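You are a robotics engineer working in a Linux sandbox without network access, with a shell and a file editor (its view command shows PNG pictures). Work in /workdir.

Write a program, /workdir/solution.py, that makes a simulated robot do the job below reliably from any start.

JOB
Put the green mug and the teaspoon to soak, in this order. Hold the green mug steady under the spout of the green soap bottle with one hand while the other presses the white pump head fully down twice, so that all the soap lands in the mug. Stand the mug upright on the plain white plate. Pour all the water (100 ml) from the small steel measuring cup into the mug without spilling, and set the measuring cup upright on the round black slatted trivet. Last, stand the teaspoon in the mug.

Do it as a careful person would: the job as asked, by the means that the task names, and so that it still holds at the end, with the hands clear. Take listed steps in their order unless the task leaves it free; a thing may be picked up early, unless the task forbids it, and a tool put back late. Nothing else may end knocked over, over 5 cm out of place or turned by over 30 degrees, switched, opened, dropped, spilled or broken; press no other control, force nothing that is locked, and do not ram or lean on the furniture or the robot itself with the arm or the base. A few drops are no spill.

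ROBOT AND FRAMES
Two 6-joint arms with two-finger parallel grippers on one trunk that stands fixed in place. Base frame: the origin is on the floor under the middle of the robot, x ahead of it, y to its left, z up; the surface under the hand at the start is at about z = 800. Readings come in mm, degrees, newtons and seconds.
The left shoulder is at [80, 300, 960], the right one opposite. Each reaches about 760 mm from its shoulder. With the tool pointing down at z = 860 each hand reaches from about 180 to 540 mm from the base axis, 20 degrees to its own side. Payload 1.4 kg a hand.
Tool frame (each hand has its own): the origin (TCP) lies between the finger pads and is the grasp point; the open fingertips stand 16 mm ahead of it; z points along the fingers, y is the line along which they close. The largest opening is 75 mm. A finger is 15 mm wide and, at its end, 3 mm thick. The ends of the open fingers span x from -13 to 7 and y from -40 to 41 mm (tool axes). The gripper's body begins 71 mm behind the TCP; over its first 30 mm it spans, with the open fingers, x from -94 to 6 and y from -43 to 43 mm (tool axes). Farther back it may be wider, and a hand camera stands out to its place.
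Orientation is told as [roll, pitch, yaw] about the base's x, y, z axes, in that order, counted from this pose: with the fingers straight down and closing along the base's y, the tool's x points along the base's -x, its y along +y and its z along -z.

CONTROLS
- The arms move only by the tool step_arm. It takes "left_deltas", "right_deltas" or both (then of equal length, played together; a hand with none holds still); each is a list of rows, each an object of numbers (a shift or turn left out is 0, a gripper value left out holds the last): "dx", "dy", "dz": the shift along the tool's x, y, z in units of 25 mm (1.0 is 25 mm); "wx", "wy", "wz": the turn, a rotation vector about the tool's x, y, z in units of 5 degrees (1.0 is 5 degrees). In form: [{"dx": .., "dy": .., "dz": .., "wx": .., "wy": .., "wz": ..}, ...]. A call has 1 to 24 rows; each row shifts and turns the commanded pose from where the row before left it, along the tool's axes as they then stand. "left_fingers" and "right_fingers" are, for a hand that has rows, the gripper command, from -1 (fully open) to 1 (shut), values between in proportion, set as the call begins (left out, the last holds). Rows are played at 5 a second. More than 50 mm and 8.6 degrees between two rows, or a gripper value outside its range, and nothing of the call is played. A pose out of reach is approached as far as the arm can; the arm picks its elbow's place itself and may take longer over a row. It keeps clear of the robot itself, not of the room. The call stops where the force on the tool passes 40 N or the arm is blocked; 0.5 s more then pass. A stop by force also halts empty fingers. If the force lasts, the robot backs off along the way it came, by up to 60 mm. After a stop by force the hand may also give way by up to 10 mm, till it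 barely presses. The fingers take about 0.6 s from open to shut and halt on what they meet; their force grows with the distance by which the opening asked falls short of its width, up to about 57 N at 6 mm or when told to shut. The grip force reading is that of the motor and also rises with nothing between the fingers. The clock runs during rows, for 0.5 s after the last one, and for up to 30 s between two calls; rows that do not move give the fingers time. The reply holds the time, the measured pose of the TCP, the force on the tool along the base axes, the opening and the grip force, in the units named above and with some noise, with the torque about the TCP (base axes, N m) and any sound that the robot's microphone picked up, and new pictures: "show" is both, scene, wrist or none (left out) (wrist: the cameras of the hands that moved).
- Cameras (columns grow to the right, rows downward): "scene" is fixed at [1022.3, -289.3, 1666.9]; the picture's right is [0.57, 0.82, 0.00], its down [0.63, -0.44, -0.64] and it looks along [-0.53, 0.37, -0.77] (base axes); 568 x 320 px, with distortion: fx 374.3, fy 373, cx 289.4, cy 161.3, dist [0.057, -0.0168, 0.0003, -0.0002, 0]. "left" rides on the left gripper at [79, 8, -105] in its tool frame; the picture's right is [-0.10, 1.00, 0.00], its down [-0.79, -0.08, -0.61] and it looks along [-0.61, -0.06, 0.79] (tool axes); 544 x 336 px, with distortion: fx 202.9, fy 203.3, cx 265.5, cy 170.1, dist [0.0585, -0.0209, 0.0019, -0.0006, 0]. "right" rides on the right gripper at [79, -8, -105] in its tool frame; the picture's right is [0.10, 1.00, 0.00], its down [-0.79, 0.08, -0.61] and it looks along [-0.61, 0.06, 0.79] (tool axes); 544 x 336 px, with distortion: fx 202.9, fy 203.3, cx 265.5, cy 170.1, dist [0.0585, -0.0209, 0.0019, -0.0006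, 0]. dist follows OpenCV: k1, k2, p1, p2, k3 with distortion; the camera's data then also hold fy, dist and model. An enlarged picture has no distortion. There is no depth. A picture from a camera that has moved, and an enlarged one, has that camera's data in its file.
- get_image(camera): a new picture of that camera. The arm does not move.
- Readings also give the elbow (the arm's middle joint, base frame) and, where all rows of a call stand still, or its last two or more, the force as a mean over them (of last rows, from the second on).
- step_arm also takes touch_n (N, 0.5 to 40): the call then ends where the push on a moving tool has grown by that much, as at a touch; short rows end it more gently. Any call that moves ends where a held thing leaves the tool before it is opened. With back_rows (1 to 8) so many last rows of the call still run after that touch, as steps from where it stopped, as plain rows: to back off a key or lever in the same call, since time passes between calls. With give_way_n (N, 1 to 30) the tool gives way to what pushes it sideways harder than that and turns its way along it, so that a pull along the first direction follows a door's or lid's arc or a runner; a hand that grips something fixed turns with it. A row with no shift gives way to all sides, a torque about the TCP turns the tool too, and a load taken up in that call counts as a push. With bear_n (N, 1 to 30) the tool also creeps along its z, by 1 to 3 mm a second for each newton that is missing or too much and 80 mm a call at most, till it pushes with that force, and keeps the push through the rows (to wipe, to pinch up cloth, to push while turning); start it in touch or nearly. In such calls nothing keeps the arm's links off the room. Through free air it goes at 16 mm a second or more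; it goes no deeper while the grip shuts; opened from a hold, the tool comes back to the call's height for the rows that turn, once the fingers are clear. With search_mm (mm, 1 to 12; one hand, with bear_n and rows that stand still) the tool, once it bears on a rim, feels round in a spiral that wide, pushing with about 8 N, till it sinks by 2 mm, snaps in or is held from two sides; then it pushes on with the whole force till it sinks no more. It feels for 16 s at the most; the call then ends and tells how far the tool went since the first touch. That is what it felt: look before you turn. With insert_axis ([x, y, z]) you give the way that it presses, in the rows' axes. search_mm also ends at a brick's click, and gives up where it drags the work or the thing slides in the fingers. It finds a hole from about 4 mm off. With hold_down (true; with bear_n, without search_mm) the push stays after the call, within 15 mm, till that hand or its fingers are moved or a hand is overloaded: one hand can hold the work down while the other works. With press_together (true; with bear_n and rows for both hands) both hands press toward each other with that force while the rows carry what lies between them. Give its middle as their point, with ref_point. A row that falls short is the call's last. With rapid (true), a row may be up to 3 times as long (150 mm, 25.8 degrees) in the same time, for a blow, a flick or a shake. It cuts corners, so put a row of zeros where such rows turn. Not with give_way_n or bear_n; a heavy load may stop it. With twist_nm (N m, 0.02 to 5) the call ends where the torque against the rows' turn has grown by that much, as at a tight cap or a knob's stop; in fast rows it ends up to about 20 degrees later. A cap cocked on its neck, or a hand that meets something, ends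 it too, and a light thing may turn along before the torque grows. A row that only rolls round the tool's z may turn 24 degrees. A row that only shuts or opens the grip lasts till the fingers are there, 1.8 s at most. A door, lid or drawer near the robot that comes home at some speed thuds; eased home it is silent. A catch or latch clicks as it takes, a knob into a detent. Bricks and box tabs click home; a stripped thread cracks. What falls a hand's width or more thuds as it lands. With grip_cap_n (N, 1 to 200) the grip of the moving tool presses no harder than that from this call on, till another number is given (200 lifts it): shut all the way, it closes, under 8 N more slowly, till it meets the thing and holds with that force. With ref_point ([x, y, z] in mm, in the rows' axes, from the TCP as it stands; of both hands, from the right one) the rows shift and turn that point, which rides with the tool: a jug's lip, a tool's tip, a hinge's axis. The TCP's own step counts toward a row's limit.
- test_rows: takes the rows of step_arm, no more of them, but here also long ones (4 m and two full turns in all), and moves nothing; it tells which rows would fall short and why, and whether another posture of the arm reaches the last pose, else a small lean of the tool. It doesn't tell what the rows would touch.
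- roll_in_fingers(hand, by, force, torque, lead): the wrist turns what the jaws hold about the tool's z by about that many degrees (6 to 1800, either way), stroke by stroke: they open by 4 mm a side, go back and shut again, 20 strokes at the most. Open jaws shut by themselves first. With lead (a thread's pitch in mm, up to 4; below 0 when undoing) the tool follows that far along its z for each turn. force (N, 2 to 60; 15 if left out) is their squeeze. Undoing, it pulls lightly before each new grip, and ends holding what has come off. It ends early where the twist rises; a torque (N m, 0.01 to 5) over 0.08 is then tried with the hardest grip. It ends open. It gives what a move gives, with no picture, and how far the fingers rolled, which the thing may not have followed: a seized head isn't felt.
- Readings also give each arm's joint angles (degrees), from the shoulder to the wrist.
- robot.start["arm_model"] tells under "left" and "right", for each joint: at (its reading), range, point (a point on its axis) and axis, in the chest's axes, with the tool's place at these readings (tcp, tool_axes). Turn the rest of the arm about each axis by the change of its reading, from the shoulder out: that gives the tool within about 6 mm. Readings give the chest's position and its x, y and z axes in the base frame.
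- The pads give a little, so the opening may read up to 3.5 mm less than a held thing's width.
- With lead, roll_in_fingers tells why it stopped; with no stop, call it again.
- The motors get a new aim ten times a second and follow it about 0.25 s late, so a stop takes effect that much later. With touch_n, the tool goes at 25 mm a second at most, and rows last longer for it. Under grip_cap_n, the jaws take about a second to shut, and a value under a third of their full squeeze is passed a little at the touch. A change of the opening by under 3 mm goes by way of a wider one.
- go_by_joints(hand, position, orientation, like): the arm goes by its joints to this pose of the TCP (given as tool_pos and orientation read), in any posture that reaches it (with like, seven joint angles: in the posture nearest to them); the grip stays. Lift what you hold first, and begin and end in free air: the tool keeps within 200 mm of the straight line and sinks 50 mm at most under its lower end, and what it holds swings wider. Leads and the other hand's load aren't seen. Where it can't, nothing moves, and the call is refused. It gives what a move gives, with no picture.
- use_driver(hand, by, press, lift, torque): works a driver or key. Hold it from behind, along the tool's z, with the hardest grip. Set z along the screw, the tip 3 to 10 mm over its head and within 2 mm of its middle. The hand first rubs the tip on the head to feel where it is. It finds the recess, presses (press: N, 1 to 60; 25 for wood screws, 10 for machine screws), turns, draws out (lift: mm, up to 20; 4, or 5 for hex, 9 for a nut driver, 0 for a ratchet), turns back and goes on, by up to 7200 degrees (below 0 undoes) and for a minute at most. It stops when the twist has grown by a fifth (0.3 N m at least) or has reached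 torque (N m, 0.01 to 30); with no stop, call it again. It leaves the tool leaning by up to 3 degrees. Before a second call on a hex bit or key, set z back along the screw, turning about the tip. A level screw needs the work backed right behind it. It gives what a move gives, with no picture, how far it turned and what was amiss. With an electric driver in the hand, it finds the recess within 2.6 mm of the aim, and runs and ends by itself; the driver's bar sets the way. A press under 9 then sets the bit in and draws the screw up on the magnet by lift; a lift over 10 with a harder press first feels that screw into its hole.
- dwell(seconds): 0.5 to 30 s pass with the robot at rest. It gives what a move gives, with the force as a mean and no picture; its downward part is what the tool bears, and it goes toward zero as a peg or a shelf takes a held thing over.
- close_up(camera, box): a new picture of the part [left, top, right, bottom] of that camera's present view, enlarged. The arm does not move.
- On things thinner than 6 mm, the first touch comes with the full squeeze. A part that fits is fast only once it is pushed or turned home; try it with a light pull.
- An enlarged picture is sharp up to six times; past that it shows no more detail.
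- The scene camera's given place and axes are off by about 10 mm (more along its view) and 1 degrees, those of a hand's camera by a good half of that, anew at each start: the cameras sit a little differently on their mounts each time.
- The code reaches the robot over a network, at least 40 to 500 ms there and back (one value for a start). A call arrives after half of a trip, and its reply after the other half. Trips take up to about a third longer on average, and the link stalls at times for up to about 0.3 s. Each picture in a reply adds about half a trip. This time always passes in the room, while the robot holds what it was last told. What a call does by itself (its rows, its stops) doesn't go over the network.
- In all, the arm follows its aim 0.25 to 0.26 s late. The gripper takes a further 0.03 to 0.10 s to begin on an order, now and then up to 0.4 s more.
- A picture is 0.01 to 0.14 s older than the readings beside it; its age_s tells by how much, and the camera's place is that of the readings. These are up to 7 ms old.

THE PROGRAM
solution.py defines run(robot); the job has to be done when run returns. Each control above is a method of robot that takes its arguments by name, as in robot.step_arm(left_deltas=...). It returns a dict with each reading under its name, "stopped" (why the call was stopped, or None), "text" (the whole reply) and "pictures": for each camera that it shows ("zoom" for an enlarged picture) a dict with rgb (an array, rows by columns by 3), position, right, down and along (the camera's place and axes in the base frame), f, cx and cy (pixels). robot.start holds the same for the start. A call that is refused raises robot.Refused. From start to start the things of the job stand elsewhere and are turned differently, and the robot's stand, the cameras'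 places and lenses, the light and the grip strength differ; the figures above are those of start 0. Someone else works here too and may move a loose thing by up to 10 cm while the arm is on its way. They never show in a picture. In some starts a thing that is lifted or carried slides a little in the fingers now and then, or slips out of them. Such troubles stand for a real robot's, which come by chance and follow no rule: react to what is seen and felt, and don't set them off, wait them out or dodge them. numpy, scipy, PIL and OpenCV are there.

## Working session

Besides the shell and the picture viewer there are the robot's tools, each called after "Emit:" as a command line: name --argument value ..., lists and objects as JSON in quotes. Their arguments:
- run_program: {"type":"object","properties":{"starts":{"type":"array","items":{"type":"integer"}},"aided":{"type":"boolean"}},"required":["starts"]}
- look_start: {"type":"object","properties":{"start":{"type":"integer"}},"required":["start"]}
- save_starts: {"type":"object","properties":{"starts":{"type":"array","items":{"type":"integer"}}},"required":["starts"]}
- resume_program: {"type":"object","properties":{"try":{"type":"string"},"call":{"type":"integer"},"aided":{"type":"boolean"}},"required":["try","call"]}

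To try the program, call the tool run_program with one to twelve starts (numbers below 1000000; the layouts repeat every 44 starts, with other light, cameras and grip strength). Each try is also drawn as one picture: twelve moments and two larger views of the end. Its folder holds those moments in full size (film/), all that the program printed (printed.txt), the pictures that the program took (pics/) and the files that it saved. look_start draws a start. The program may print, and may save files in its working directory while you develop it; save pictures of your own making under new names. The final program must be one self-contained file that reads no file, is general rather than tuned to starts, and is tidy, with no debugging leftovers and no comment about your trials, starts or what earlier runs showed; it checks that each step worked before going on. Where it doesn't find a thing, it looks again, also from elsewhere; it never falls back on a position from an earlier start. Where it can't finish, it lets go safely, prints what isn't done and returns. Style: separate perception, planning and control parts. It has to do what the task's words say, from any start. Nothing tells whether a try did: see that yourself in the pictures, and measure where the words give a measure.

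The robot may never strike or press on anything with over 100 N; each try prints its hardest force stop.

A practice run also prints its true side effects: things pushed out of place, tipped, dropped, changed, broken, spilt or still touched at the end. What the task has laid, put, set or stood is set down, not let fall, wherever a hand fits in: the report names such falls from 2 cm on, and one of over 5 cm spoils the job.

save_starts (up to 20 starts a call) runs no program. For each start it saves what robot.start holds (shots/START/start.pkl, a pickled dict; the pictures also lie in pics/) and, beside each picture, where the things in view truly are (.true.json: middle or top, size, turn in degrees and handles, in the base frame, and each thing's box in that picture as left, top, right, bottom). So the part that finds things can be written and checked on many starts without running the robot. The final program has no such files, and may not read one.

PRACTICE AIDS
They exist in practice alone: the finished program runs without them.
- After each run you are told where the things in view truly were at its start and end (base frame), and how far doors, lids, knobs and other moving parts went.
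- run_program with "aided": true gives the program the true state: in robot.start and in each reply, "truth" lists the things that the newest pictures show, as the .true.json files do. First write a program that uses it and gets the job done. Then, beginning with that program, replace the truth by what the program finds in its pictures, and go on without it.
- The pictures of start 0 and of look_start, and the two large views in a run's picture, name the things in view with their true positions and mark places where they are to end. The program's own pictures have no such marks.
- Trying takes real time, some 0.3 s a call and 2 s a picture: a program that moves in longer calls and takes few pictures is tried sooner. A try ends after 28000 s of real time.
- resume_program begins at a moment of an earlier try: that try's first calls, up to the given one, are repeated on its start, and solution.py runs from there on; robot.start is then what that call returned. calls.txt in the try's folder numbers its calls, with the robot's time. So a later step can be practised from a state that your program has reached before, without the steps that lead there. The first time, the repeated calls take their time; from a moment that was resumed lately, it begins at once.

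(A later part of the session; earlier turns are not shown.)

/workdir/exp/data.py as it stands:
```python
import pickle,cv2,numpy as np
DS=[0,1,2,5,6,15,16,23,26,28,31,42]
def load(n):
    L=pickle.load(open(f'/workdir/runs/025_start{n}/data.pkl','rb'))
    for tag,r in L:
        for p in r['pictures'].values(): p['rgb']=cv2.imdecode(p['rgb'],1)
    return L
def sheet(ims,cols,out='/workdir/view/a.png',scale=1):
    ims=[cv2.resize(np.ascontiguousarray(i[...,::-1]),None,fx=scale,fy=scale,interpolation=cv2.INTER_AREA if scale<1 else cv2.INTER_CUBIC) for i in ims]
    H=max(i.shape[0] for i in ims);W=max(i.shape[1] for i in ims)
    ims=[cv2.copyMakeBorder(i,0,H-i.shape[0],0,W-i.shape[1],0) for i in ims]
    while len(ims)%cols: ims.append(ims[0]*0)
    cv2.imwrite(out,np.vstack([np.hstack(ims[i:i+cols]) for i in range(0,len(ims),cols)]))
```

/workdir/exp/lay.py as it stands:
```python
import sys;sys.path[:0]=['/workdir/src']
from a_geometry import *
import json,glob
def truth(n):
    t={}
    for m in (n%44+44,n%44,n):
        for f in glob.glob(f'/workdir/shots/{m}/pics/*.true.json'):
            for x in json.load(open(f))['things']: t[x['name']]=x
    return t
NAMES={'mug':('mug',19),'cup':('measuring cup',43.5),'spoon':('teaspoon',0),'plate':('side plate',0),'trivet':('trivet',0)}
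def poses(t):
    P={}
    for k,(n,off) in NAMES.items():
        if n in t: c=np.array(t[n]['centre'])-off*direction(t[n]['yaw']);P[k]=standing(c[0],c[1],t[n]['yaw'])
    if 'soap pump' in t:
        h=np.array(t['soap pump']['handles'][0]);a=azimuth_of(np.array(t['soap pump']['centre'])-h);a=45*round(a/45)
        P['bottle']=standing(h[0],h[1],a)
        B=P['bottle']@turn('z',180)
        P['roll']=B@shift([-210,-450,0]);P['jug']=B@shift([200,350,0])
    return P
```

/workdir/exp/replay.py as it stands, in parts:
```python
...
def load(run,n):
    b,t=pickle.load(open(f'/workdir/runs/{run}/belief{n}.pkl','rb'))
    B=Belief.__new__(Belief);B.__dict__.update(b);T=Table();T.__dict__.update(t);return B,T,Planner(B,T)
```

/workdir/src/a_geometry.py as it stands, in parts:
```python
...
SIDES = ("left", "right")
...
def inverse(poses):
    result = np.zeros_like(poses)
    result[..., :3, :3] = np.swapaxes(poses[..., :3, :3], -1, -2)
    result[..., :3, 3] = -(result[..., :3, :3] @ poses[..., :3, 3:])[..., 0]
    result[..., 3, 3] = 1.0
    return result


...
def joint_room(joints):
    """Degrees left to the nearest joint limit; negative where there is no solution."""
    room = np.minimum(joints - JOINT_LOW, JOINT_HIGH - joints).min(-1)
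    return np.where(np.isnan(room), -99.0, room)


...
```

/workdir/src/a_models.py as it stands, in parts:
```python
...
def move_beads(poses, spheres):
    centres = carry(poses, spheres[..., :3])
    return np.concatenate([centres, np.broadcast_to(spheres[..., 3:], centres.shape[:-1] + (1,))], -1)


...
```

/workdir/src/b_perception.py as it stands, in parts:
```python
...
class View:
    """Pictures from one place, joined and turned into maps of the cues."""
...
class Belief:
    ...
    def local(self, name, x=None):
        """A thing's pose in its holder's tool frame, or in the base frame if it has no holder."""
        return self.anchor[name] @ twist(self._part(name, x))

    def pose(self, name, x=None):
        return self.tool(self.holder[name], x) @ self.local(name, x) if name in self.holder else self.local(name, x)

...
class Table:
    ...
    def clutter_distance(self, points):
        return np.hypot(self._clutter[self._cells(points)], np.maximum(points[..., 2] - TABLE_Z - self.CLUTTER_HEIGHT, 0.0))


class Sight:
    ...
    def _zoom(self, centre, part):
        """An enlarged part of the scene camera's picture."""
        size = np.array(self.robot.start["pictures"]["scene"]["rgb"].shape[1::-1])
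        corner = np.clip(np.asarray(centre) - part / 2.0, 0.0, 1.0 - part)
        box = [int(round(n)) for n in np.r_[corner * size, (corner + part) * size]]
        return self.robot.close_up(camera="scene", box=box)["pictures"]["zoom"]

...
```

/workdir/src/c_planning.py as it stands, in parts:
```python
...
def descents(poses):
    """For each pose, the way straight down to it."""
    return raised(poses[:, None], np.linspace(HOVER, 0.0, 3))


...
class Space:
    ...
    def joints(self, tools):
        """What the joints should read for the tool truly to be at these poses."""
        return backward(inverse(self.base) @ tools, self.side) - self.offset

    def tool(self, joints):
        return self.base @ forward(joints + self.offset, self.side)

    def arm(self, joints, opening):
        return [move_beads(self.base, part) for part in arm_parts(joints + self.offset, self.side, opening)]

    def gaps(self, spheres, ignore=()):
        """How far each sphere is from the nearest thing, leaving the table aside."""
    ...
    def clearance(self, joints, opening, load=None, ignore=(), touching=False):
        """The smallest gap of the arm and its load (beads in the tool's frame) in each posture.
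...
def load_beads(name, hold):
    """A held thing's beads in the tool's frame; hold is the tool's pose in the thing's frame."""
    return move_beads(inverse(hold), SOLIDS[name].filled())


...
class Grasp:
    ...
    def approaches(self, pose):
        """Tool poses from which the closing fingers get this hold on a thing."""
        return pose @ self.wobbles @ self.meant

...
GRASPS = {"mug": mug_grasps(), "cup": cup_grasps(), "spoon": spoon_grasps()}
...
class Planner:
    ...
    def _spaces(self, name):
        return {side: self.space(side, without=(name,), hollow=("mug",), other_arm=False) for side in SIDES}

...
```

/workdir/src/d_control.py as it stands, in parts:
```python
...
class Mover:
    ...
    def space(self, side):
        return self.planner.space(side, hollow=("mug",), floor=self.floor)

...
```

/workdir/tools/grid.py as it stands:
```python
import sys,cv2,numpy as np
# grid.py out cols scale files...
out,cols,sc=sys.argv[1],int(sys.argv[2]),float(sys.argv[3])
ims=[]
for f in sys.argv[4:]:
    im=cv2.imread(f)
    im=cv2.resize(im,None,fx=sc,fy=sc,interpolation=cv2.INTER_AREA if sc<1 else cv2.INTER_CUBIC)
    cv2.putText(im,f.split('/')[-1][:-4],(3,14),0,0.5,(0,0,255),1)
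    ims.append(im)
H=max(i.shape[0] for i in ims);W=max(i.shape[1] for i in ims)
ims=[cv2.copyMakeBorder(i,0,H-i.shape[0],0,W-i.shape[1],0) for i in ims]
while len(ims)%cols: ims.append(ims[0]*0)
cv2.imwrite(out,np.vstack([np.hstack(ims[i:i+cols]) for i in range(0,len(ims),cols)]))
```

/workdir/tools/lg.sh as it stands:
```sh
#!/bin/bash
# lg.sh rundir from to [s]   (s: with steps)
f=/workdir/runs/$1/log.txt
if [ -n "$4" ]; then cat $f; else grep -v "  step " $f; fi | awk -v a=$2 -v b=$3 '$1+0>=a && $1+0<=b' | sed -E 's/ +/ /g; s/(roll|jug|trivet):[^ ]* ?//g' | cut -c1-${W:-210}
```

```bash
cd /workdir && grep -n "have\|cal " runs/035_start36/log.txt | cut -c1-170; tools/lg.sh 035_start36 235 335 | cut -c1-190
```

```text
46:  78.1   have bottle [581.7 101.6] -179 True err[2 1 0] y0 tilt 0/0
47:  78.1   have trivet [782.1 225.2] 0 True err[-3  3  0] y0 tilt 0/0
48:  78.1   have plate [ 382.9 -111.1] 0 True err[1 1 0] y0 tilt 0/0
49:  78.1   have mug [457.4 150.7] -79 True err[2 1 0] y0 tilt 0/0
50:  78.1   have roll [ 371.6 -349.9] 0 True 
51:  78.1   have jug [771.7 442.4] 0 True 
52:  78.1   have cup [449.3 357. ] -141 True err[0 2 0] y0 tilt 0/0
53:  78.1   have spoon [547.2 408.8] -7 True err[0 3 0] y0 tilt 0/0
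54:  78.1   cal left [-0.1  0.  -0.1  1.3  0.8 -0.2] [2.7 0.8 1.9]
55:  78.1   cal right [ 0.  -0.2 -0.1 -2.6  1.7  2.9] [-11.6  -1.7   0. ]
 240.7 view 44 left mug:0.76/0.7/5 
 240.7 TROUBLE no hand gets at the cup
 240.7 RECOVER 44
 245.1 look_at [449.7 357.2 800. ]
 245.1 route left 2 m26 gaps [60. 29.] to [ 0.5 36.1 72.5 67.5 -4.5 -51.6]
 252.2 view 45 left plate:0.56/0.8/2 mug:0.82/1.0/2 cup:0.87/0.9/3 spoon:0.73/1.0/1 
 252.2 TROUBLE no hand gets at the cup
 252.2 RECOVER 45
 255.0 look_at [448.2 357.6 799.9]
 255.0 route left 1 m26 gaps [45. 29.] to [ 0.7 35.7 73.3 67.3 -4.1 -51.5]
 258.1 view 46 left plate:0.56/0.7/0 mug:0.81/1.0/0 cup:0.88/1.0/1 spoon:0.74/1.0/0 
 258.1 TROUBLE no hand gets at the cup
 258.1 RECOVER 46
 260.9 look_at [447.8 357.6 799.9]
 260.9 route left 1 m26 gaps [42.4 24.2] to [ 0.7 35.5 73.4 67.3 -4. -51.4]
 263.7 view 47 left plate:0.53/0.8/0 mug:0.81/1.0/1 cup:0.88/1.0/0 spoon:0.70/1.0/0 
 263.7 TROUBLE no hand gets at the cup
 263.7 RECOVER 47
 266.4 look_at [447.6 357.7 799.9]
 266.4 route left 1 m26 gaps [43.8 24.2] to [ 0.7 35.4 73.5 67.2 -4. -51.4]
 269.1 view 48 left plate:0.56/0.8/0 mug:0.82/1.0/0 cup:0.89/1.0/0 spoon:0.71/1.0/0 
 269.1 TROUBLE no hand gets at the cup
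 269.1 RECOVER 48
 273.7 look_at [447.5 357.7 800. ]
 273.7 route left 1 m26 gaps [60. 24.2] to [ 0.7 35.4 73.5 67.3 -4. -51.4]
 276.9 view 49 left plate:0.57/0.8/0 mug:0.80/1.0/0 cup:0.88/1.0/0 spoon:0.70/1.0/0 
 276.9 TROUBLE no hand gets at the cup
 276.9 RECOVER 49
 281.4 look_at [447.4 357.5 800. ]
 281.4 route left 1 m26 gaps [60. 24.2] to [ 0.6 35.4 73.5 67.3 -4. -51.4]
 284.6 view 50 left plate:0.56/0.8/0 mug:0.83/1.0/0 cup:0.90/1.0/0 spoon:0.68/1.0/0 
 284.6 TROUBLE no hand gets at the cup
 284.6 RECOVER 50
 289.1 look_at [447.3 357.3 800. ]
 289.1 route left 1 m26 gaps [60. 26.2] to [ 0.5 36. 73.7 68.2 -2.2 -58.8]
 292.3 view 51 left plate:0.47/0.4/0 mug:0.77/0.9/0 cup:0.83/1.0/0 spoon:0.68/1.0/0 
 295.5 route left 3 m7 gaps [22.3 8. ] to [-18.2 -9.7 148. -2. 45.5 38.4]
 305.5 view 52 left bottle:0.65/0.8/0 cup:0.85/0.8/0 spoon:0.64/0.8/0 
 305.5 view 53 scene bottle:0.77/0.9/0 cup:0.81/1.0/0 spoon:0.82/1.0/0 
 305.5 check left {'cup': True} | cup err[-1 2 0] y0 tilt 0/0
 309.5 PICK cup left 6 [3.5 inf inf] [ 0. 0. -0.]
 310.7 view 54 left cup:0.63/1.0/0 spoon:?0.38/0.3/0 
 310.7 view 55 scene bottle:0.77/0.9/0 cup:0.82/1.0/0 spoon:0.81/1.0/0 
 310.7 check left {'cup': True} | cup err[-1 2 0] y0 tilt 0/0
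 314.5 settled left miss 1.9 W 0.0
 315.7 view 56 left cup:0.54/1.0/0 spoon:?0.39/0.2/1 
 315.7 view 57 scene bottle:0.78/0.9/0 cup:0.83/1.0/0 spoon:0.83/1.0/0 
 315.7 check left {'cup': True} | cup err[-1 2 0] y0 tilt 0/0
 318.9 settled left miss 2.0 W -0.3
 320.0 view 58 left cup:0.50/0.7/0 spoon:?0.29/0.3/0 
 320.0 view 59 scene bottle:0.80/0.9/0 cup:0.77/0.8/0 spoon:0.81/1.0/0 
 320.0 check left {'cup': True} | cup err[-1 2 0] y0 tilt 0/0
 323.2 settled left miss 1.3 W 0.5
 329.7 view 60 left cup:0.60/0.4/5 spoon:?0.48/0.3/0 
 329.7 view 61 scene bottle:0.81/0.8/0 cup:0.90/0.8/17 spoon:0.77/1.0/0 
 329.7 check left {'cup': True} | cup err[0 1 0] y0 tilt 1/0
 329.7 route left None m7 gaps [-10. 24.] to [-26.2 29.1 80.4 45.4 -55.6 -63.2]
 329.7 route left None m7 gaps [-10. 24.] to [-78.2 27.7 82.4 42.6 54.3 57.6]
 329.7 route left None m7 gaps [-10. 24.] to [-28.9 12.7 106.1 17.9 -45.8 -39.8]
 329.7 route left None m7 gaps [-10. 24.] to [-75.4 11.8 107.2 16.4 44. 35. ]
 329.7 route left None m7 gaps [-10. 24.] to [-37.7 1. 122.5 -0.1 -23.8 -16.9]
 329.7 route left None m7 gaps [-10. 24.] to [-66.4 0.5 123. -0.6 21.6 12.7]
 329.7 BROUGHT cup PourStation ('mug',) None inf
 329.7 route left None m7 gaps [-10. 50.] to [-47.6 20.2 109.7 52.3 58.6 92.3]
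 329.7 route left None m7 gaps [-10. 34.5] to [-56.5 11.7 121.2 39.3 58.4 80.7]
 329.7 route left None m7 gaps [-10. 35.] to [-12.8 -6.4 144.5 3.5 -49.8 -46.6]
 329.7 route left None m7 gaps [-10. 43.4] to [-60.1 23.3 105.2 49.5 58.7 87.5]
 329.7 route left None m7 gaps [-10. 24.8] to [-58.7 7.4 128.1 17.7 54.8 58.1]
 329.7 route left None m7 gaps [-10. 35.] to [-58.2 24.9 104.7 22.9 54.6 57.3]
 329.7 BROUGHT cup Station () None inf
 329.7 BROUGHT cup Station () None inf
 329.7 TROUBLE there is no place for the cup
 329.7 RECOVER 61
 329.7 route left None m7 gaps [-10. 24.] to [-26.2 29.1 80.4 45.4 -55.6 -63.2]
 329.7 route left None m7 gaps [-10. 24.] to [-78.2 27.7 82.4 42.6 54.3 57.6]
 329.7 route left None m7 gaps [-10. 24.] to [-28.9 12.7 106.1 17.9 -45.8 -39.8]
 329.7 route left None m7 gaps [-10. 24.] to [-75.4 11.8 107.2 16.4 44. 35. ]
 329.7 route left None m7 gaps [-10. 24.] to [-37.7 1. 122.5 -0.1 -23.8 -16.9]
 329.7 route left None m7 gaps [-10. 24.] to [-66.4 0.5 123. -0.6 21.6 12.7]
 329.7 BROUGHT cup PourStation ('mug',) None inf
 329.7 route left None m7 gaps [-10. 50.] to [-47.6 20.2 109.7 52.3 58.6 92.3]
 329.7 route left None m7 gaps [-10. 34.5] to [-56.5 11.7 121.2 39.3 58.4 80.7]
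 329.7 route left None m7 gaps [-10. 35.] to [-12.8 -6.4 144.5 3.5 -49.8 -46.6]
 329.7 route left None m7 gaps [-10. 43.4] to [-60.1 23.3 105.2 49.5 58.7 87.5]
 329.7 route left None m7 gaps [-10. 24.8] to [-58.7 7.4 128.1 17.7 54.8 58.1]
 329.7 route left None m7 gaps [-10. 35.] to [-58.2 24.9 104.7 22.9 54.6 57.3]
 329.7 BROUGHT cup Station () None inf
 329.7 BROUGHT cup Station () None inf
 329.7 TROUBLE there is no place for the cup
 329.7 route left None m7 gaps [-10. 50.] to [-47.6 20.2 109.7 52.3 58.6 92.3]
 329.7 route left None m7 gaps [-10. 34.5] to [-56.5 11.7 121.2 39.3 58.4 80.7]
 329.7 route left None m7 gaps [-10. 35.] to [-12.8 -6.4 144.5 3.5 -49.8 -46.6]
 329.7 route left None m7 gaps [-10. 43.4] to [-60.1 23.3 105.2 49.5 58.7 87.5]
 329.7 route left None m7 gaps [-10. 24.8] to [-58.7 7.4 128.1 17.7 54.8 58.1]
 329.7 route left None m7 gaps [-10. 35.] to [-58.2 24.9 104.7 22.9 54.6 57.3]
 329.7 BROUGHT cup Station () None inf
 329.7 BROUGHT cup Station () None inf
 329.7 TROUBLE there is no place for the cup
 329.7 cpu 166.398230636
```

```bash
cd /workdir && python3 tools/grid.py /tmp/g.png 2 1 runs/035_start36/table.png runs/035_start36/v001.jpg; cat exp/replay.py; ls runs/035_start36 | head -70 | tr '\n' ' '
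```

```text
from ptest import *
from c_planning import *
import pickle,glob
def load(run,n):
    b,t=pickle.load(open(f'/workdir/runs/{run}/belief{n}.pkl','rb'))
    B=Belief.__new__(Belief);B.__dict__.update(b);T=Table();T.__dict__.update(t);return B,T,Planner(B,T)
belief44.pkl belief45.pkl belief46.pkl belief47.pkl belief48.pkl belief49.pkl belief50.pkl belief61.pkl calls.txt film film.png log.txt pics printed.txt solution.py table.png v001.jpg v002.jpg v003.jpg v004.jpg v005.jpg v006.jpg v007.jpg v008.jpg v009.jpg v010.jpg v011.jpg v012.jpg v013.jpg v014.jpg v015.jpg v016.jpg v017.jpg v018.jpg v019.jpg v020.jpg v021.jpg v022.jpg v023.jpg v024.jpg v025.jpg v026.jpg v027.jpg v028.jpg v029.jpg v030.jpg v031.jpg v032.jpg v033.jpg v034.jpg v035.jpg v036.jpg v037.jpg v038.jpg v039.jpg v040.jpg v041.jpg v042.jpg v043.jpg v044.jpg v045.jpg v046.jpg v047.jpg v048.jpg v049.jpg v050.jpg v051.jpg v052.jpg v053.jpg v054.jpg 
```

View /tmp/g.png

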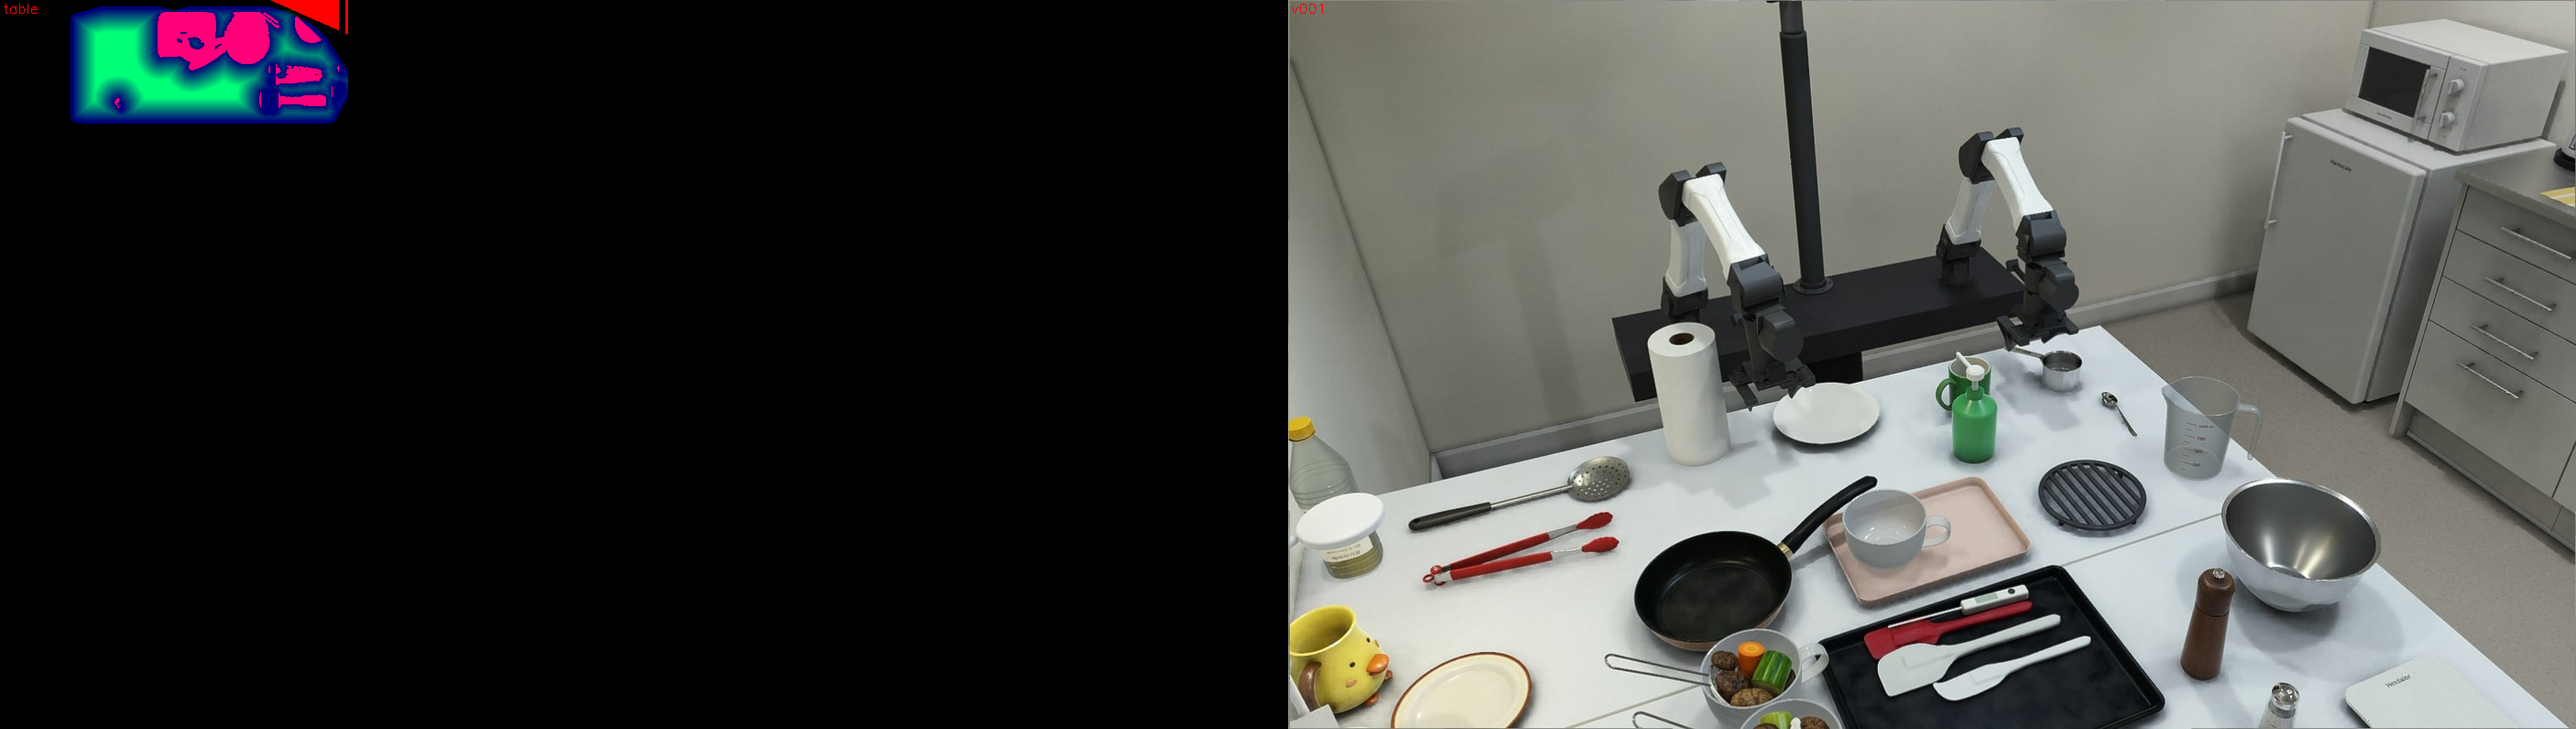

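```bash
cd /workdir/exp && cat > /tmp/t36.py <<'E'
from replay import *
np.set_printoptions(precision=1,suppress=True,linewidth=200)
B,T,P=load('035_start36',44)
sp=P._spaces('cup');pose=B.pose('cup')
for side in SIDES:
  for i,g in enumerate(GRASPS['cup']):
    path=descents(g.approaches(pose))[0];s=sp[side];q=s.joints(path)
    if np.isnan(q).any(): print(side,i,'nan');continue
    parts=s.arm(q,g.opening)
    print(side,i,'room',joint_room(q),'q',q[-1],'clear',s.clearance(q,g.opening,None,(),True),'parts',np.array([s.gaps(p).min() for p in parts]))
B,T,P=load('035_start36',61)
s=P.space('left',hollow=('mug',));q=B.joints['left'][None]
print(q,[round(s.gaps(p).min()) for p in s.arm(q,18)])
ld=load_beads('cup',inverse(B.local('cup')));c=move_beads(s.tool(q),ld);print(s.gaps(c).round())
print(T.clutter_distance(c[0]).round())
E
PYTHONPATH=.:$PYTHONPATH python3 /tmp/t36.py
```

```text
left 0 room [26.9 32.1 37.3] q [  5.6  25.9 103.   49.7  -0.7  32.9] clear [  3.  -11.9 -14. ] parts [  9.    3.  -14.   -1.2   4.1  49.4  60.   60.   60. ]
left 1 room [41.6 47.2 52.8] q [  1.4  15.3 117.   34.2   8.1  36.1] clear [  3.   -8.9 -18.3] parts [  9.    3.  -14.  -18.3   3.6  48.6  60.   60.   60. ]
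left 2 room [51.8 48.1 44.9] q [ -2.8   8.3 128.1  20.4  17.1  37.7] clear [  3.   -4.8 -18.9] parts [  9.    3.   -9.  -18.9  15.1  44.6  60.   60.   60. ]
left 3 room [41.7 38.1 35. ] q [ -7.4   3.7 138.    6.5  26.5  38.3] clear [  3.   -7.7 -19.9] parts [  9.    3.   -9.  -19.9  34.   48.1  60.   60.   60. ]
left 4 room [33.4 30.  27.2] q [-11.5   2.1 145.8  -7.   34.9  37.4] clear [ 3.  1. -7.] parts [ 9.   3.  -7.  -7.  48.  56.8 60.  60.  60. ]
left 5 room [32.1 28.6 25.7] q [-14.    0.3 147.3  -5.2  36.4  39.8] clear [ 8.  8. -1.] parts [ 9.   4.6 -1.   2.  60.  60.  60.  60.  60. ]
left 6 room [25.1 21.9 19.3] q [-17.9   1.7 153.7 -19.6  44.5  37.7] clear [3. 3. 3.] parts [ 9.   3.   3.7 19.  60.  60.  60.  60.  60. ]
left 7 room [-22.1 -22.1 -22.1] q [  -2.4   13.7  120.2   44.7   -0.7 -139.1] clear [  3.  -11.9 -21.8] parts [  3.    9.  -14.  -21.8   4.2  43.9  60.   60.   60. ]
left 8 room [-28.  -28.  -27.9] q [   2.5   23.2  106.1   61.7   -9.4 -144.9] clear [  3.   -6.4 -18.4] parts [  3.   12.  -14.  -18.4  18.6  48.7  60.   60.   60. ]
left 9 room [-33.6 -33.6 -33.6] q [   6.    33.3   92.7   76.9  -15.2 -150.6] clear [  3.   -3.5 -15.2] parts [  3.   12.   -9.  -15.2  41.1  54.2  60.   60.   60. ]
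left 10 room [-39.1 -39.1 -39.1] q [   8.6   44.    79.2   91.6  -19.2 -156.1] clear [ 3.  3. -7.] parts [ 3.   9.  -7.   2.5 46.9 60.  60.  60.  60. ]
right 0 nan
right 1 nan
right 2 nan
right 3 nan
right 4 nan
right 5 nan
right 6 room [18.7 23.7 26.8] q [ 66.4  68.9  42.8  14.4 -25.2 -18.9] clear [3. 3. 3.] parts [ 9.   3.   3.7 19.  60.  60.  60.  60.  60. ]
right 7 nan
right 8 nan
right 9 nan
right 10 nan
[[-18.2  -3.7 151.5 -11.3  45.3  38.2]] [-2, -2, 14, 21, 60, 60, 60, 60, 60]
[[ 60.  60.  60.  54.  36.  25.  29.  47.  60.  60.  57.  53.  60.  60.  60.  54.  36.  25.  29.  48.  60.  60.  60.  60.  60.  60.  60.  54.  36.  25.  29.  48.  60.  60.  60.  60.   4. -10. -10.
   -5.   0.  10.  37.  37.]]
[ 96.  88.  73.  54.  36.  25.  29.  47.  69.  82.  93. 102. 100.  88.  73.  54.  36.  25.  29.  48.  69.  84.  96. 102. 100.  88.  73.  54.  36.  25.  29.  48.  69.  84.  96. 102.  14.   0.   0.
   5.  10.  20.  63.  63.]
```

```bash
cd /workdir && ls runs/035_start36/pics | head -50 | tr '\n' ' '; sed -n 1,40p exp/ptest.py
```

```text
000_left.json 000_left.png 000_right.json 000_right.png 000_scene.json 000_scene.png 001_zoom.json 001_zoom.png 002_zoom.json 002_zoom.png 003_zoom.json 003_zoom.png 004_zoom.json 004_zoom.png 005_zoom.json 005_zoom.png 006_zoom.json 006_zoom.png 007_zoom.json 007_zoom.png 008_zoom.json 008_zoom.png 009_zoom.json 009_zoom.png 020_zoom.json 020_zoom.png 021_zoom.json 021_zoom.png 022_zoom.json 022_zoom.png 023_zoom.json 023_zoom.png 024_zoom.json 024_zoom.png 025_zoom.json 025_zoom.png 026_zoom.json 026_zoom.png 027_zoom.json 027_zoom.png 029_zoom.json 029_zoom.png 033_left.json 033_left.png 037_left.json 037_left.png 040_left.json 040_left.png 045_right.json 045_right.png import sys;sys.path[:0]=['/workdir/exp','/workdir/src']
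from b_perception import *
from data import *
from lay import truth,poses as tposes
import time
np.set_printoptions(precision=1,suppress=True,linewidth=200)
def TP(t):
    P=tposes(t)
    if 'spoon' in P: P['spoon']=P['spoon']@shift([47,0,0])@turn('z',180)
    return P
def draw(view,S,names=None,scale=1):
    im=cv2.resize(view.rgb,None,fx=scale,fy=scale,interpolation=cv2.INTER_CUBIC);B=S.belief
    for name in names or B.anchor:
        if name not in B.anchor: continue
        eye=S._hide_others(view,name);o=Outline.of(name);px,nr,dp,fc=view.project(o,(eye@B.pose(name))[None])
        seen=view.cover[view.cells(px[0])]>dp[0]
        for p,n,f,m,s,d in zip(px[0],nr[0],fc[0],o.marks,seen,dp[0]):
            if not f or d<20: continue
            p=(p+.5)*scale-.5;t=np.array([-n[1],n[0]])*1.5*scale
            if m[7]==0: cv2.line(im,tuple(np.int32((p-t)*16)),tuple(np.int32((p+t)*16)),(255,0,0) if s else (0,0,255),1,cv2.LINE_AA,4)
    return im
ORDER=('bottle','trivet','mug','roll','jug','plate','cup','spoon')
def sync(B,r):
    for s in SIDES: B.arm_moved(s,r['joints'][s],r['opening'][s])
def mosaic(n,L=None):
    L=L or load(n);B=Belief(L[0][1]);S=Sight(B);T=TP(truth(n))
    ok=[S.see_fingers(View(s,[L[0][1]['pictures'][s]])) for s in SIDES]
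    sync(B,L[-1][1]);v=View('scene',[r['pictures']['zoom'] for t,r in L if t=='tile']);out=[]
    for name in ORDER:
        c=S.candidates(v,name,work_area(6));f=S.find(v,name,c[0][0][None,:2,3]) if 0 else None
        pose,m=c[0];far=[x[1] for x in c if length(x[0][:2,3]-pose[:2,3])>25 or abs(wrap(yaw_of(x[0])-yaw_of(pose)))>15]
        e=length(pose[:2,3]-T[name][:2,3]);y=wrap(yaw_of(pose)-yaw_of(T[name])) if MARKS[name][1] else 0
        out.append('%s %.2f/%.2f(%s) %d,%d%s'%(name[:3],m.fit,m.share,'%.2f'%far[0].fit if far else '-',e,y,'!!' if e>60 or abs(y)>12 else ''))
        if m.fit>S.FIT[name] and m.share>.4: B.place(name,pose,S.ON_TABLE*[40,40,10,10,10,12]);S.see(v,name)
    print(n,' | '.join(out));return L,S,v,T
if __name__=='__main__':
    ims=[]
    for n in map(int,sys.argv[1:]):
        t=time.time();L,S,v,T=mosaic(n);ims.append(draw(v,S))
    print(time.time()-t);sheet(ims[:4],2,scale=.68)
```

```bash
cd /workdir/exp && cat > ov.py <<'E'
from replay import *
import json,os
from PIL import Image
def pic(path):
    j=json.load(open(path.replace('.png','.json')));j['rgb']=np.array(Image.open(path).convert('RGB'));return j
def overview(run,k=1):
    fs=sorted(glob.glob(f'/workdir/runs/{run}/pics/*_zoom.png'));nums=[int(os.path.basename(f)[:3]) for f in fs]
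    starts=[];i=0
    while i+8<len(fs):
        if nums[i+8]-nums[i]==8: starts.append(i);i+=9
        else: i+=1
    i=starts[k];return View('scene',[pic(f) for f in fs[i:i+9]])
if __name__=='__main__':
    v=overview('035_start36');cv2.imwrite('/tmp/o.png',cv2.resize(v.rgb[280:560,560:1100,::-1],None,fx=2,fy=2))
E
python3 ov.py
```

```text
Traceback (most recent call last):
  File "/workdir/exp/ov.py", line 14, in <module>
    v=overview('035_start36');cv2.imwrite('/tmp/o.png',cv2.resize(v.rgb[280:560,560:1100,::-1],None,fx=2,fy=2))
  File "/workdir/exp/ov.py", line 12, in overview
    i=starts[k];return View('scene',[pic(f) for f in fs[i:i+9]])
      ~~~~~~^^^
IndexError: list index out of range
```

View /tmp/o.png

```text
The path /tmp/o.png does not exist. Please provide a valid path.
```

```bash
cd /workdir/exp && cat ../runs/035_start36/pics/020_zoom.json; echo; cat ../runs/035_start36/pics/028* 2>/dev/null | head -c 300;  sed -n 18,32p ../runs/035_start36/calls.txt | cut -c1-120
```

```text
{"position": [1838.0, -517.8, 1861.0], "right": [0.4125, 0.911, 0.0], "down": [0.4831, -0.2188, -0.8478], "along": [-0.7723, 0.3497, -0.5304], "f": 1065.1, "cx": 714.7, "cy": 400.8, "age_s": 0.125}
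18 31.9 s close_up
19 32.0 s close_up
20 32.1 s close_up
21 32.2 s close_up
22 32.4 s close_up
23 32.5 s close_up
24 32.6 s close_up
25 32.7 s close_up
26 50.1 s step_arm
27 51.1 s dwell
28 51.2 s get_image
29 54.0 s step_arm
30 55.1 s dwell
31 55.2 s get_image
32 58.0 s step_arm
```

```bash
cd /workdir/exp && sed -i 's/^    starts=\[\];i=0$/    return View("scene",[pic(f) for f in fs[9*k:9*k+9]])/; /while i+8/,/i=starts\[k\]/d' ov.py && python3 ov.py
```

```text
(no output)
```

View /tmp/o.png

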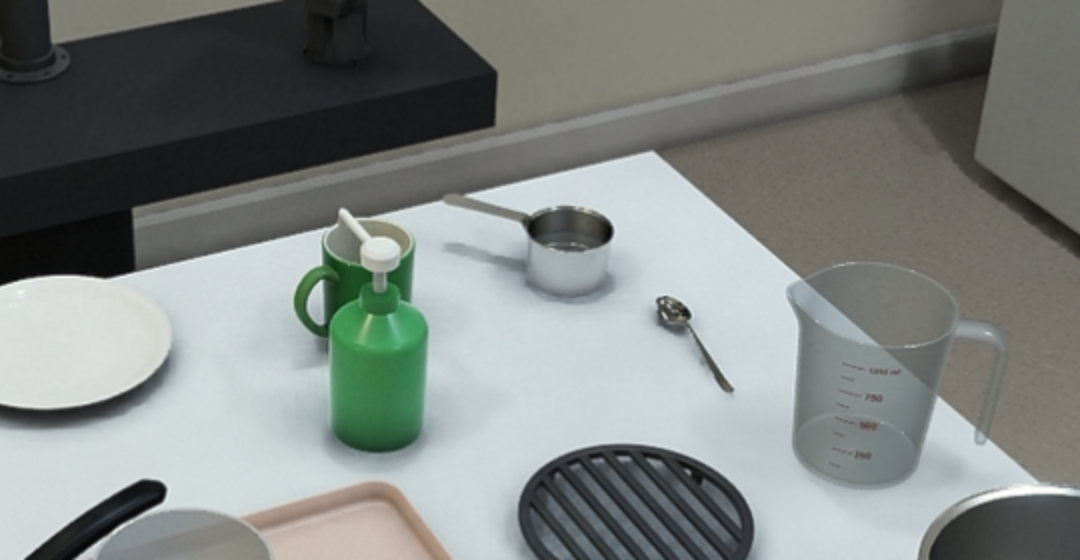

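```bash
cd /workdir && python3 tools/grid.py /tmp/g.png 5 1 runs/035_start*/table.png runs/034_start{22,24,29,30,33,35,49,60}/table.png runs/033_start*/table.png; cat tools/grid.py
```

```text
import sys,cv2,numpy as np
# grid.py out cols scale files...
out,cols,sc=sys.argv[1],int(sys.argv[2]),float(sys.argv[3])
ims=[]
for f in sys.argv[4:]:
    im=cv2.imread(f)
    im=cv2.resize(im,None,fx=sc,fy=sc,interpolation=cv2.INTER_AREA if sc<1 else cv2.INTER_CUBIC)
    cv2.putText(im,f.split('/')[-1][:-4],(3,14),0,0.5,(0,0,255),1)
    ims.append(im)
H=max(i.shape[0] for i in ims);W=max(i.shape[1] for i in ims)
ims=[cv2.copyMakeBorder(i,0,H-i.shape[0],0,W-i.shape[1],0) for i in ims]
while len(ims)%cols: ims.append(ims[0]*0)
cv2.imwrite(out,np.vstack([np.hstack(ims[i:i+cols]) for i in range(0,len(ims),cols)]))
```

View /tmp/g.png

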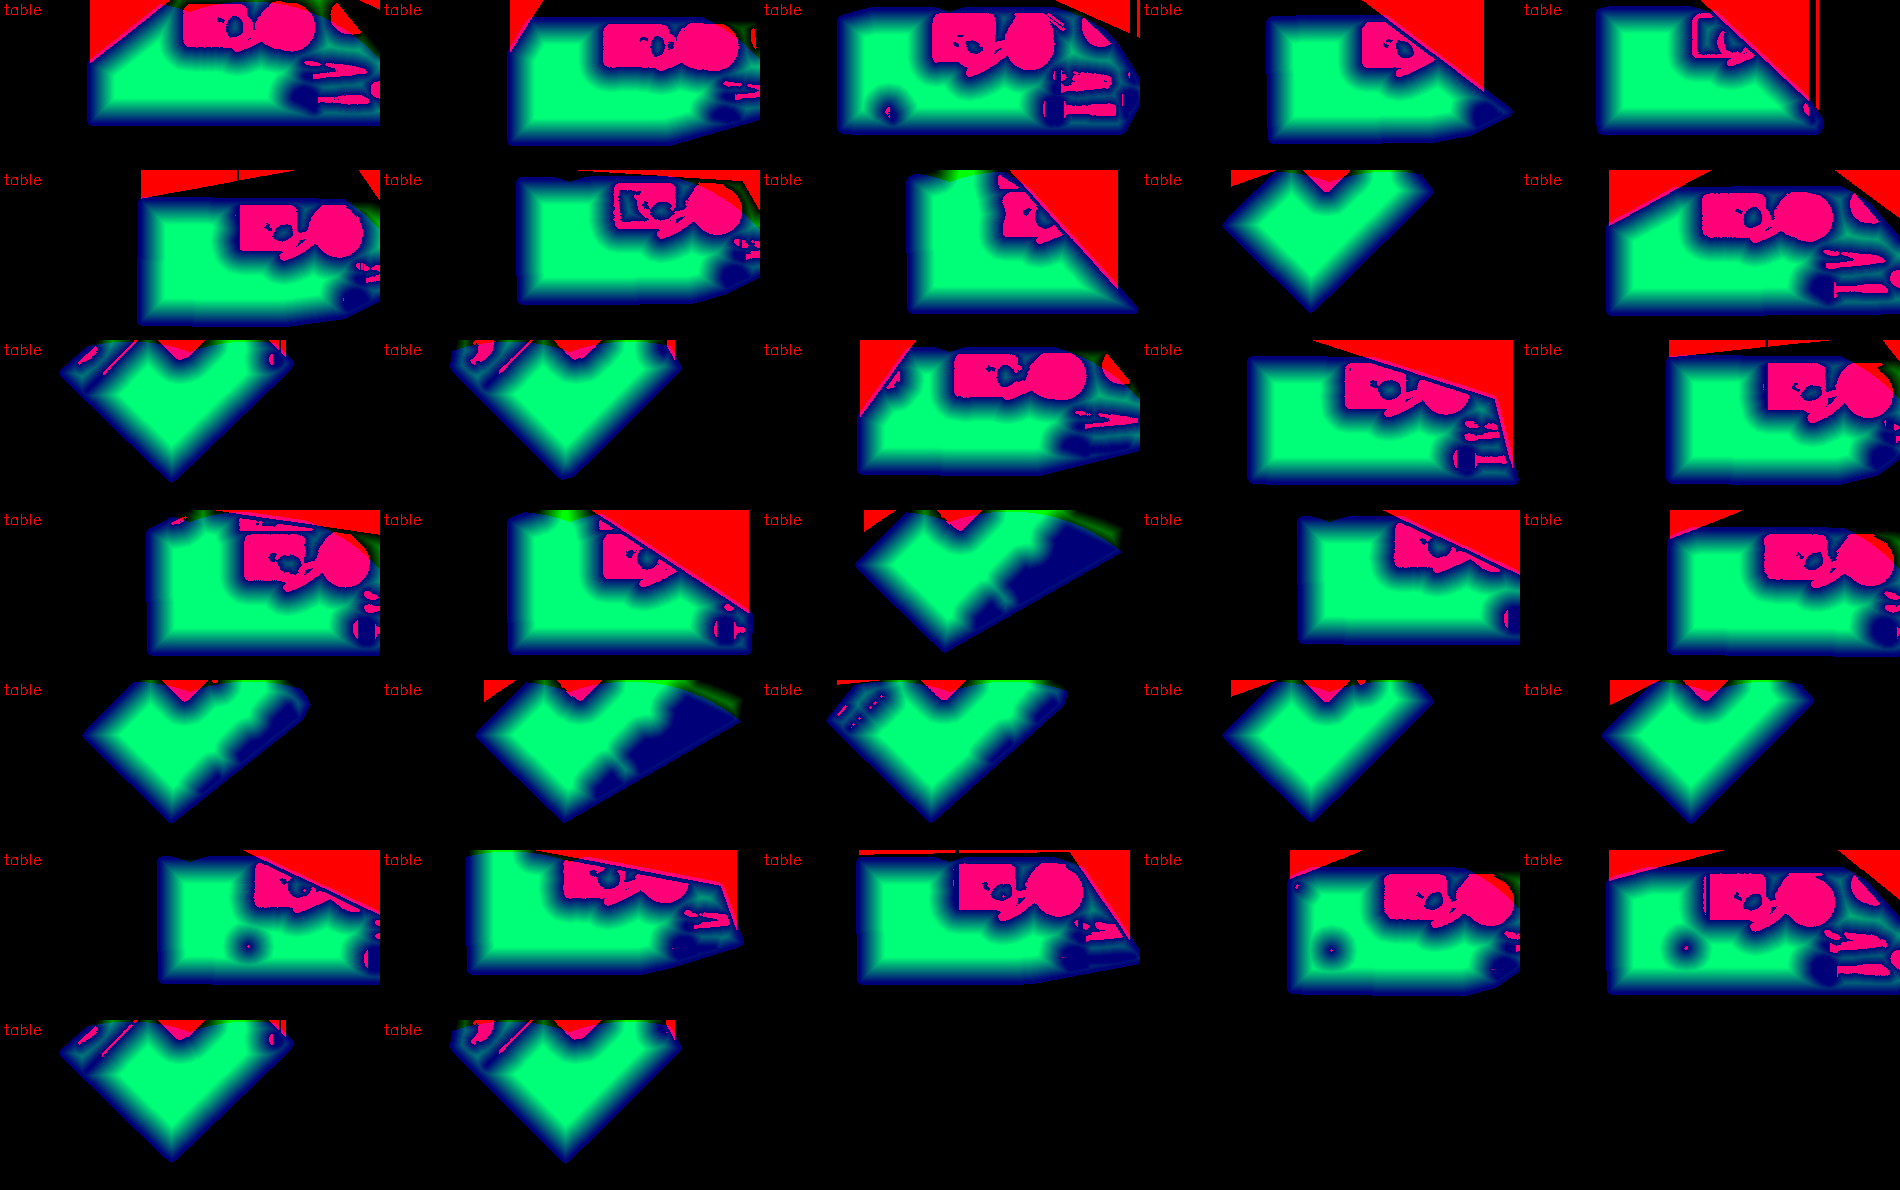

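```bash
cd /workdir && grep -n "TROUBLE" runs/035_start34/log.txt; grep -v "  step " runs/035_start34/log.txt | grep -B22 -A12 "cannot be brought" | cut -c1-170
```

```text
274: 409.5 TROUBLE the cup cannot be brought to its place
338: 483.0 TROUBLE the spoon has been moved
 338.3    view 59 left mug:?-0.11/0.3/0 roll:0.37/0.5/0 cup:0.65/0.9/2 
 338.3    view 60 scene plate:0.80/0.6/0 mug:0.80/0.9/0 roll:?0.40/0.3/0 cup:0.84/0.8/1 
 338.3   check left {'cup': True, 'mug': None} | cup err[-3 -1 -2] y0 tilt 21/23 | mug err[-2 -1  1] y0 tilt 0/0
 341.0     settled left miss 2.0 W 2.0
 349.0    view 61 left cup:0.62/0.9/0 
 359.2     route left None m7 gaps [24.3 50.4] to [-26.4  55.9  37.7  27.1  -2.1  -0.7]
 359.2     route left None m7 gaps [24.3 50.4] to [-30.1  59.4  30.8  31.6  13.9   9.1]
 359.2     route left None m7 gaps [24.3 50.4] to [-22.7  62.2  25.2  35.  -18.  -10.7]
 359.2 BROUGHT cup Station ('trivet',) None inf
 359.2     route left None m7 gaps [24.3 50. ] to [-12.1  -9.  128.5  22.  -49.  -43.4]
 359.2     route left 2 m26 gaps [24.3 50. ] to [-33.1   4.4 119.6  -0.8 -21.8 -13.3]
 379.7 BROUGHT cup Station () 128 0.3
 380.9    view 62 left trivet:0.91/0.7/0 plate:?0.08/0.5/0 mug:0.57/0.8/0 roll:0.42/1.0/7 cup:0.74/0.9/1 
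 380.9    view 63 scene bottle:0.61/1.0/0 trivet:?0.93/0.4/0 plate:0.88/0.5/0 mug:0.78/0.6/0 cup:0.80/0.7/1 
 380.9   check left {'cup': True} | cup err[-1  0  0] y-1 tilt 44/45
 383.6     settled left miss 1.8 W 1.0
 384.8    view 64 left trivet:0.80/0.9/0 plate:?0.07/0.5/0 mug:0.60/0.8/1 roll:0.38/1.0/3 cup:0.72/0.8/0 
 384.8    view 65 scene bottle:0.62/1.0/0 trivet:?0.93/0.4/0 plate:0.84/0.4/0 mug:0.79/0.4/0 cup:0.80/0.7/0 
 384.8   check left {'cup': True} | cup err[-1 -1  0] y0 tilt 45/45
 391.5     settled left miss 1.3 W 0.8
 405.8 MOVED measuring cup [ 0.  1. -6.] 0.0
 409.5    view 66 left bottle:0.63/0.7/0 trivet:0.68/1.0/0 plate:F0.01/0.7/1 mug:0.46/0.8/0 roll:?0.32/1.0/1 cup:0.57/1.0/0 
 409.5 TROUBLE the cup cannot be brought to its place
 409.5 RECOVER 66
 412.3     route left 1 m26 gaps [60.  33.4] to [-30.    6.6 128.9  -1.5 -23.1 -18.9]
 414.3 PICK cup left 4 [0.2 0.4 1.6] [-0.  0.  0.]
 415.4    view 67 left bottle:0.62/0.7/1 trivet:0.72/1.0/0 plate:F0.08/0.7/0 mug:?0.53/0.4/1 roll:0.40/0.7/0 cup:0.71/1.0/1 
 415.4    view 68 scene bottle:0.58/1.0/0 trivet:0.93/0.4/0 plate:?0.91/0.3/0,?0.91/0.3/0 cup:0.83/0.7/1 
 415.4   check left {'cup': True} | cup err[-2 -1 -1] y0 tilt 0/0
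 422.5     settled left miss 2.7 W 0.1
 423.7    view 69 left bottle:0.59/0.7/0 trivet:0.74/1.0/0 plate:F0.06/0.7/0 mug:?0.59/0.4/0 roll:0.35/0.7/0 cup:0.68/1.0/0 
 423.7    view 70 scene bottle:0.61/1.0/0 trivet:0.93/0.4/0 plate:?0.91/0.3/0,?0.91/0.3/0 cup:0.78/0.7/0 
 423.7   check left {'cup': True} | cup err[-2 -1 -1] y0 tilt 0/0
 427.0     settled left miss 1.1 W 0.2
 428.2    view 71 left bottle:0.55/0.5/0 trivet:0.66/1.0/0 plate:?-0.03/0.4/0 roll:0.50/0.6/0 cup:0.49/0.8/1 
```

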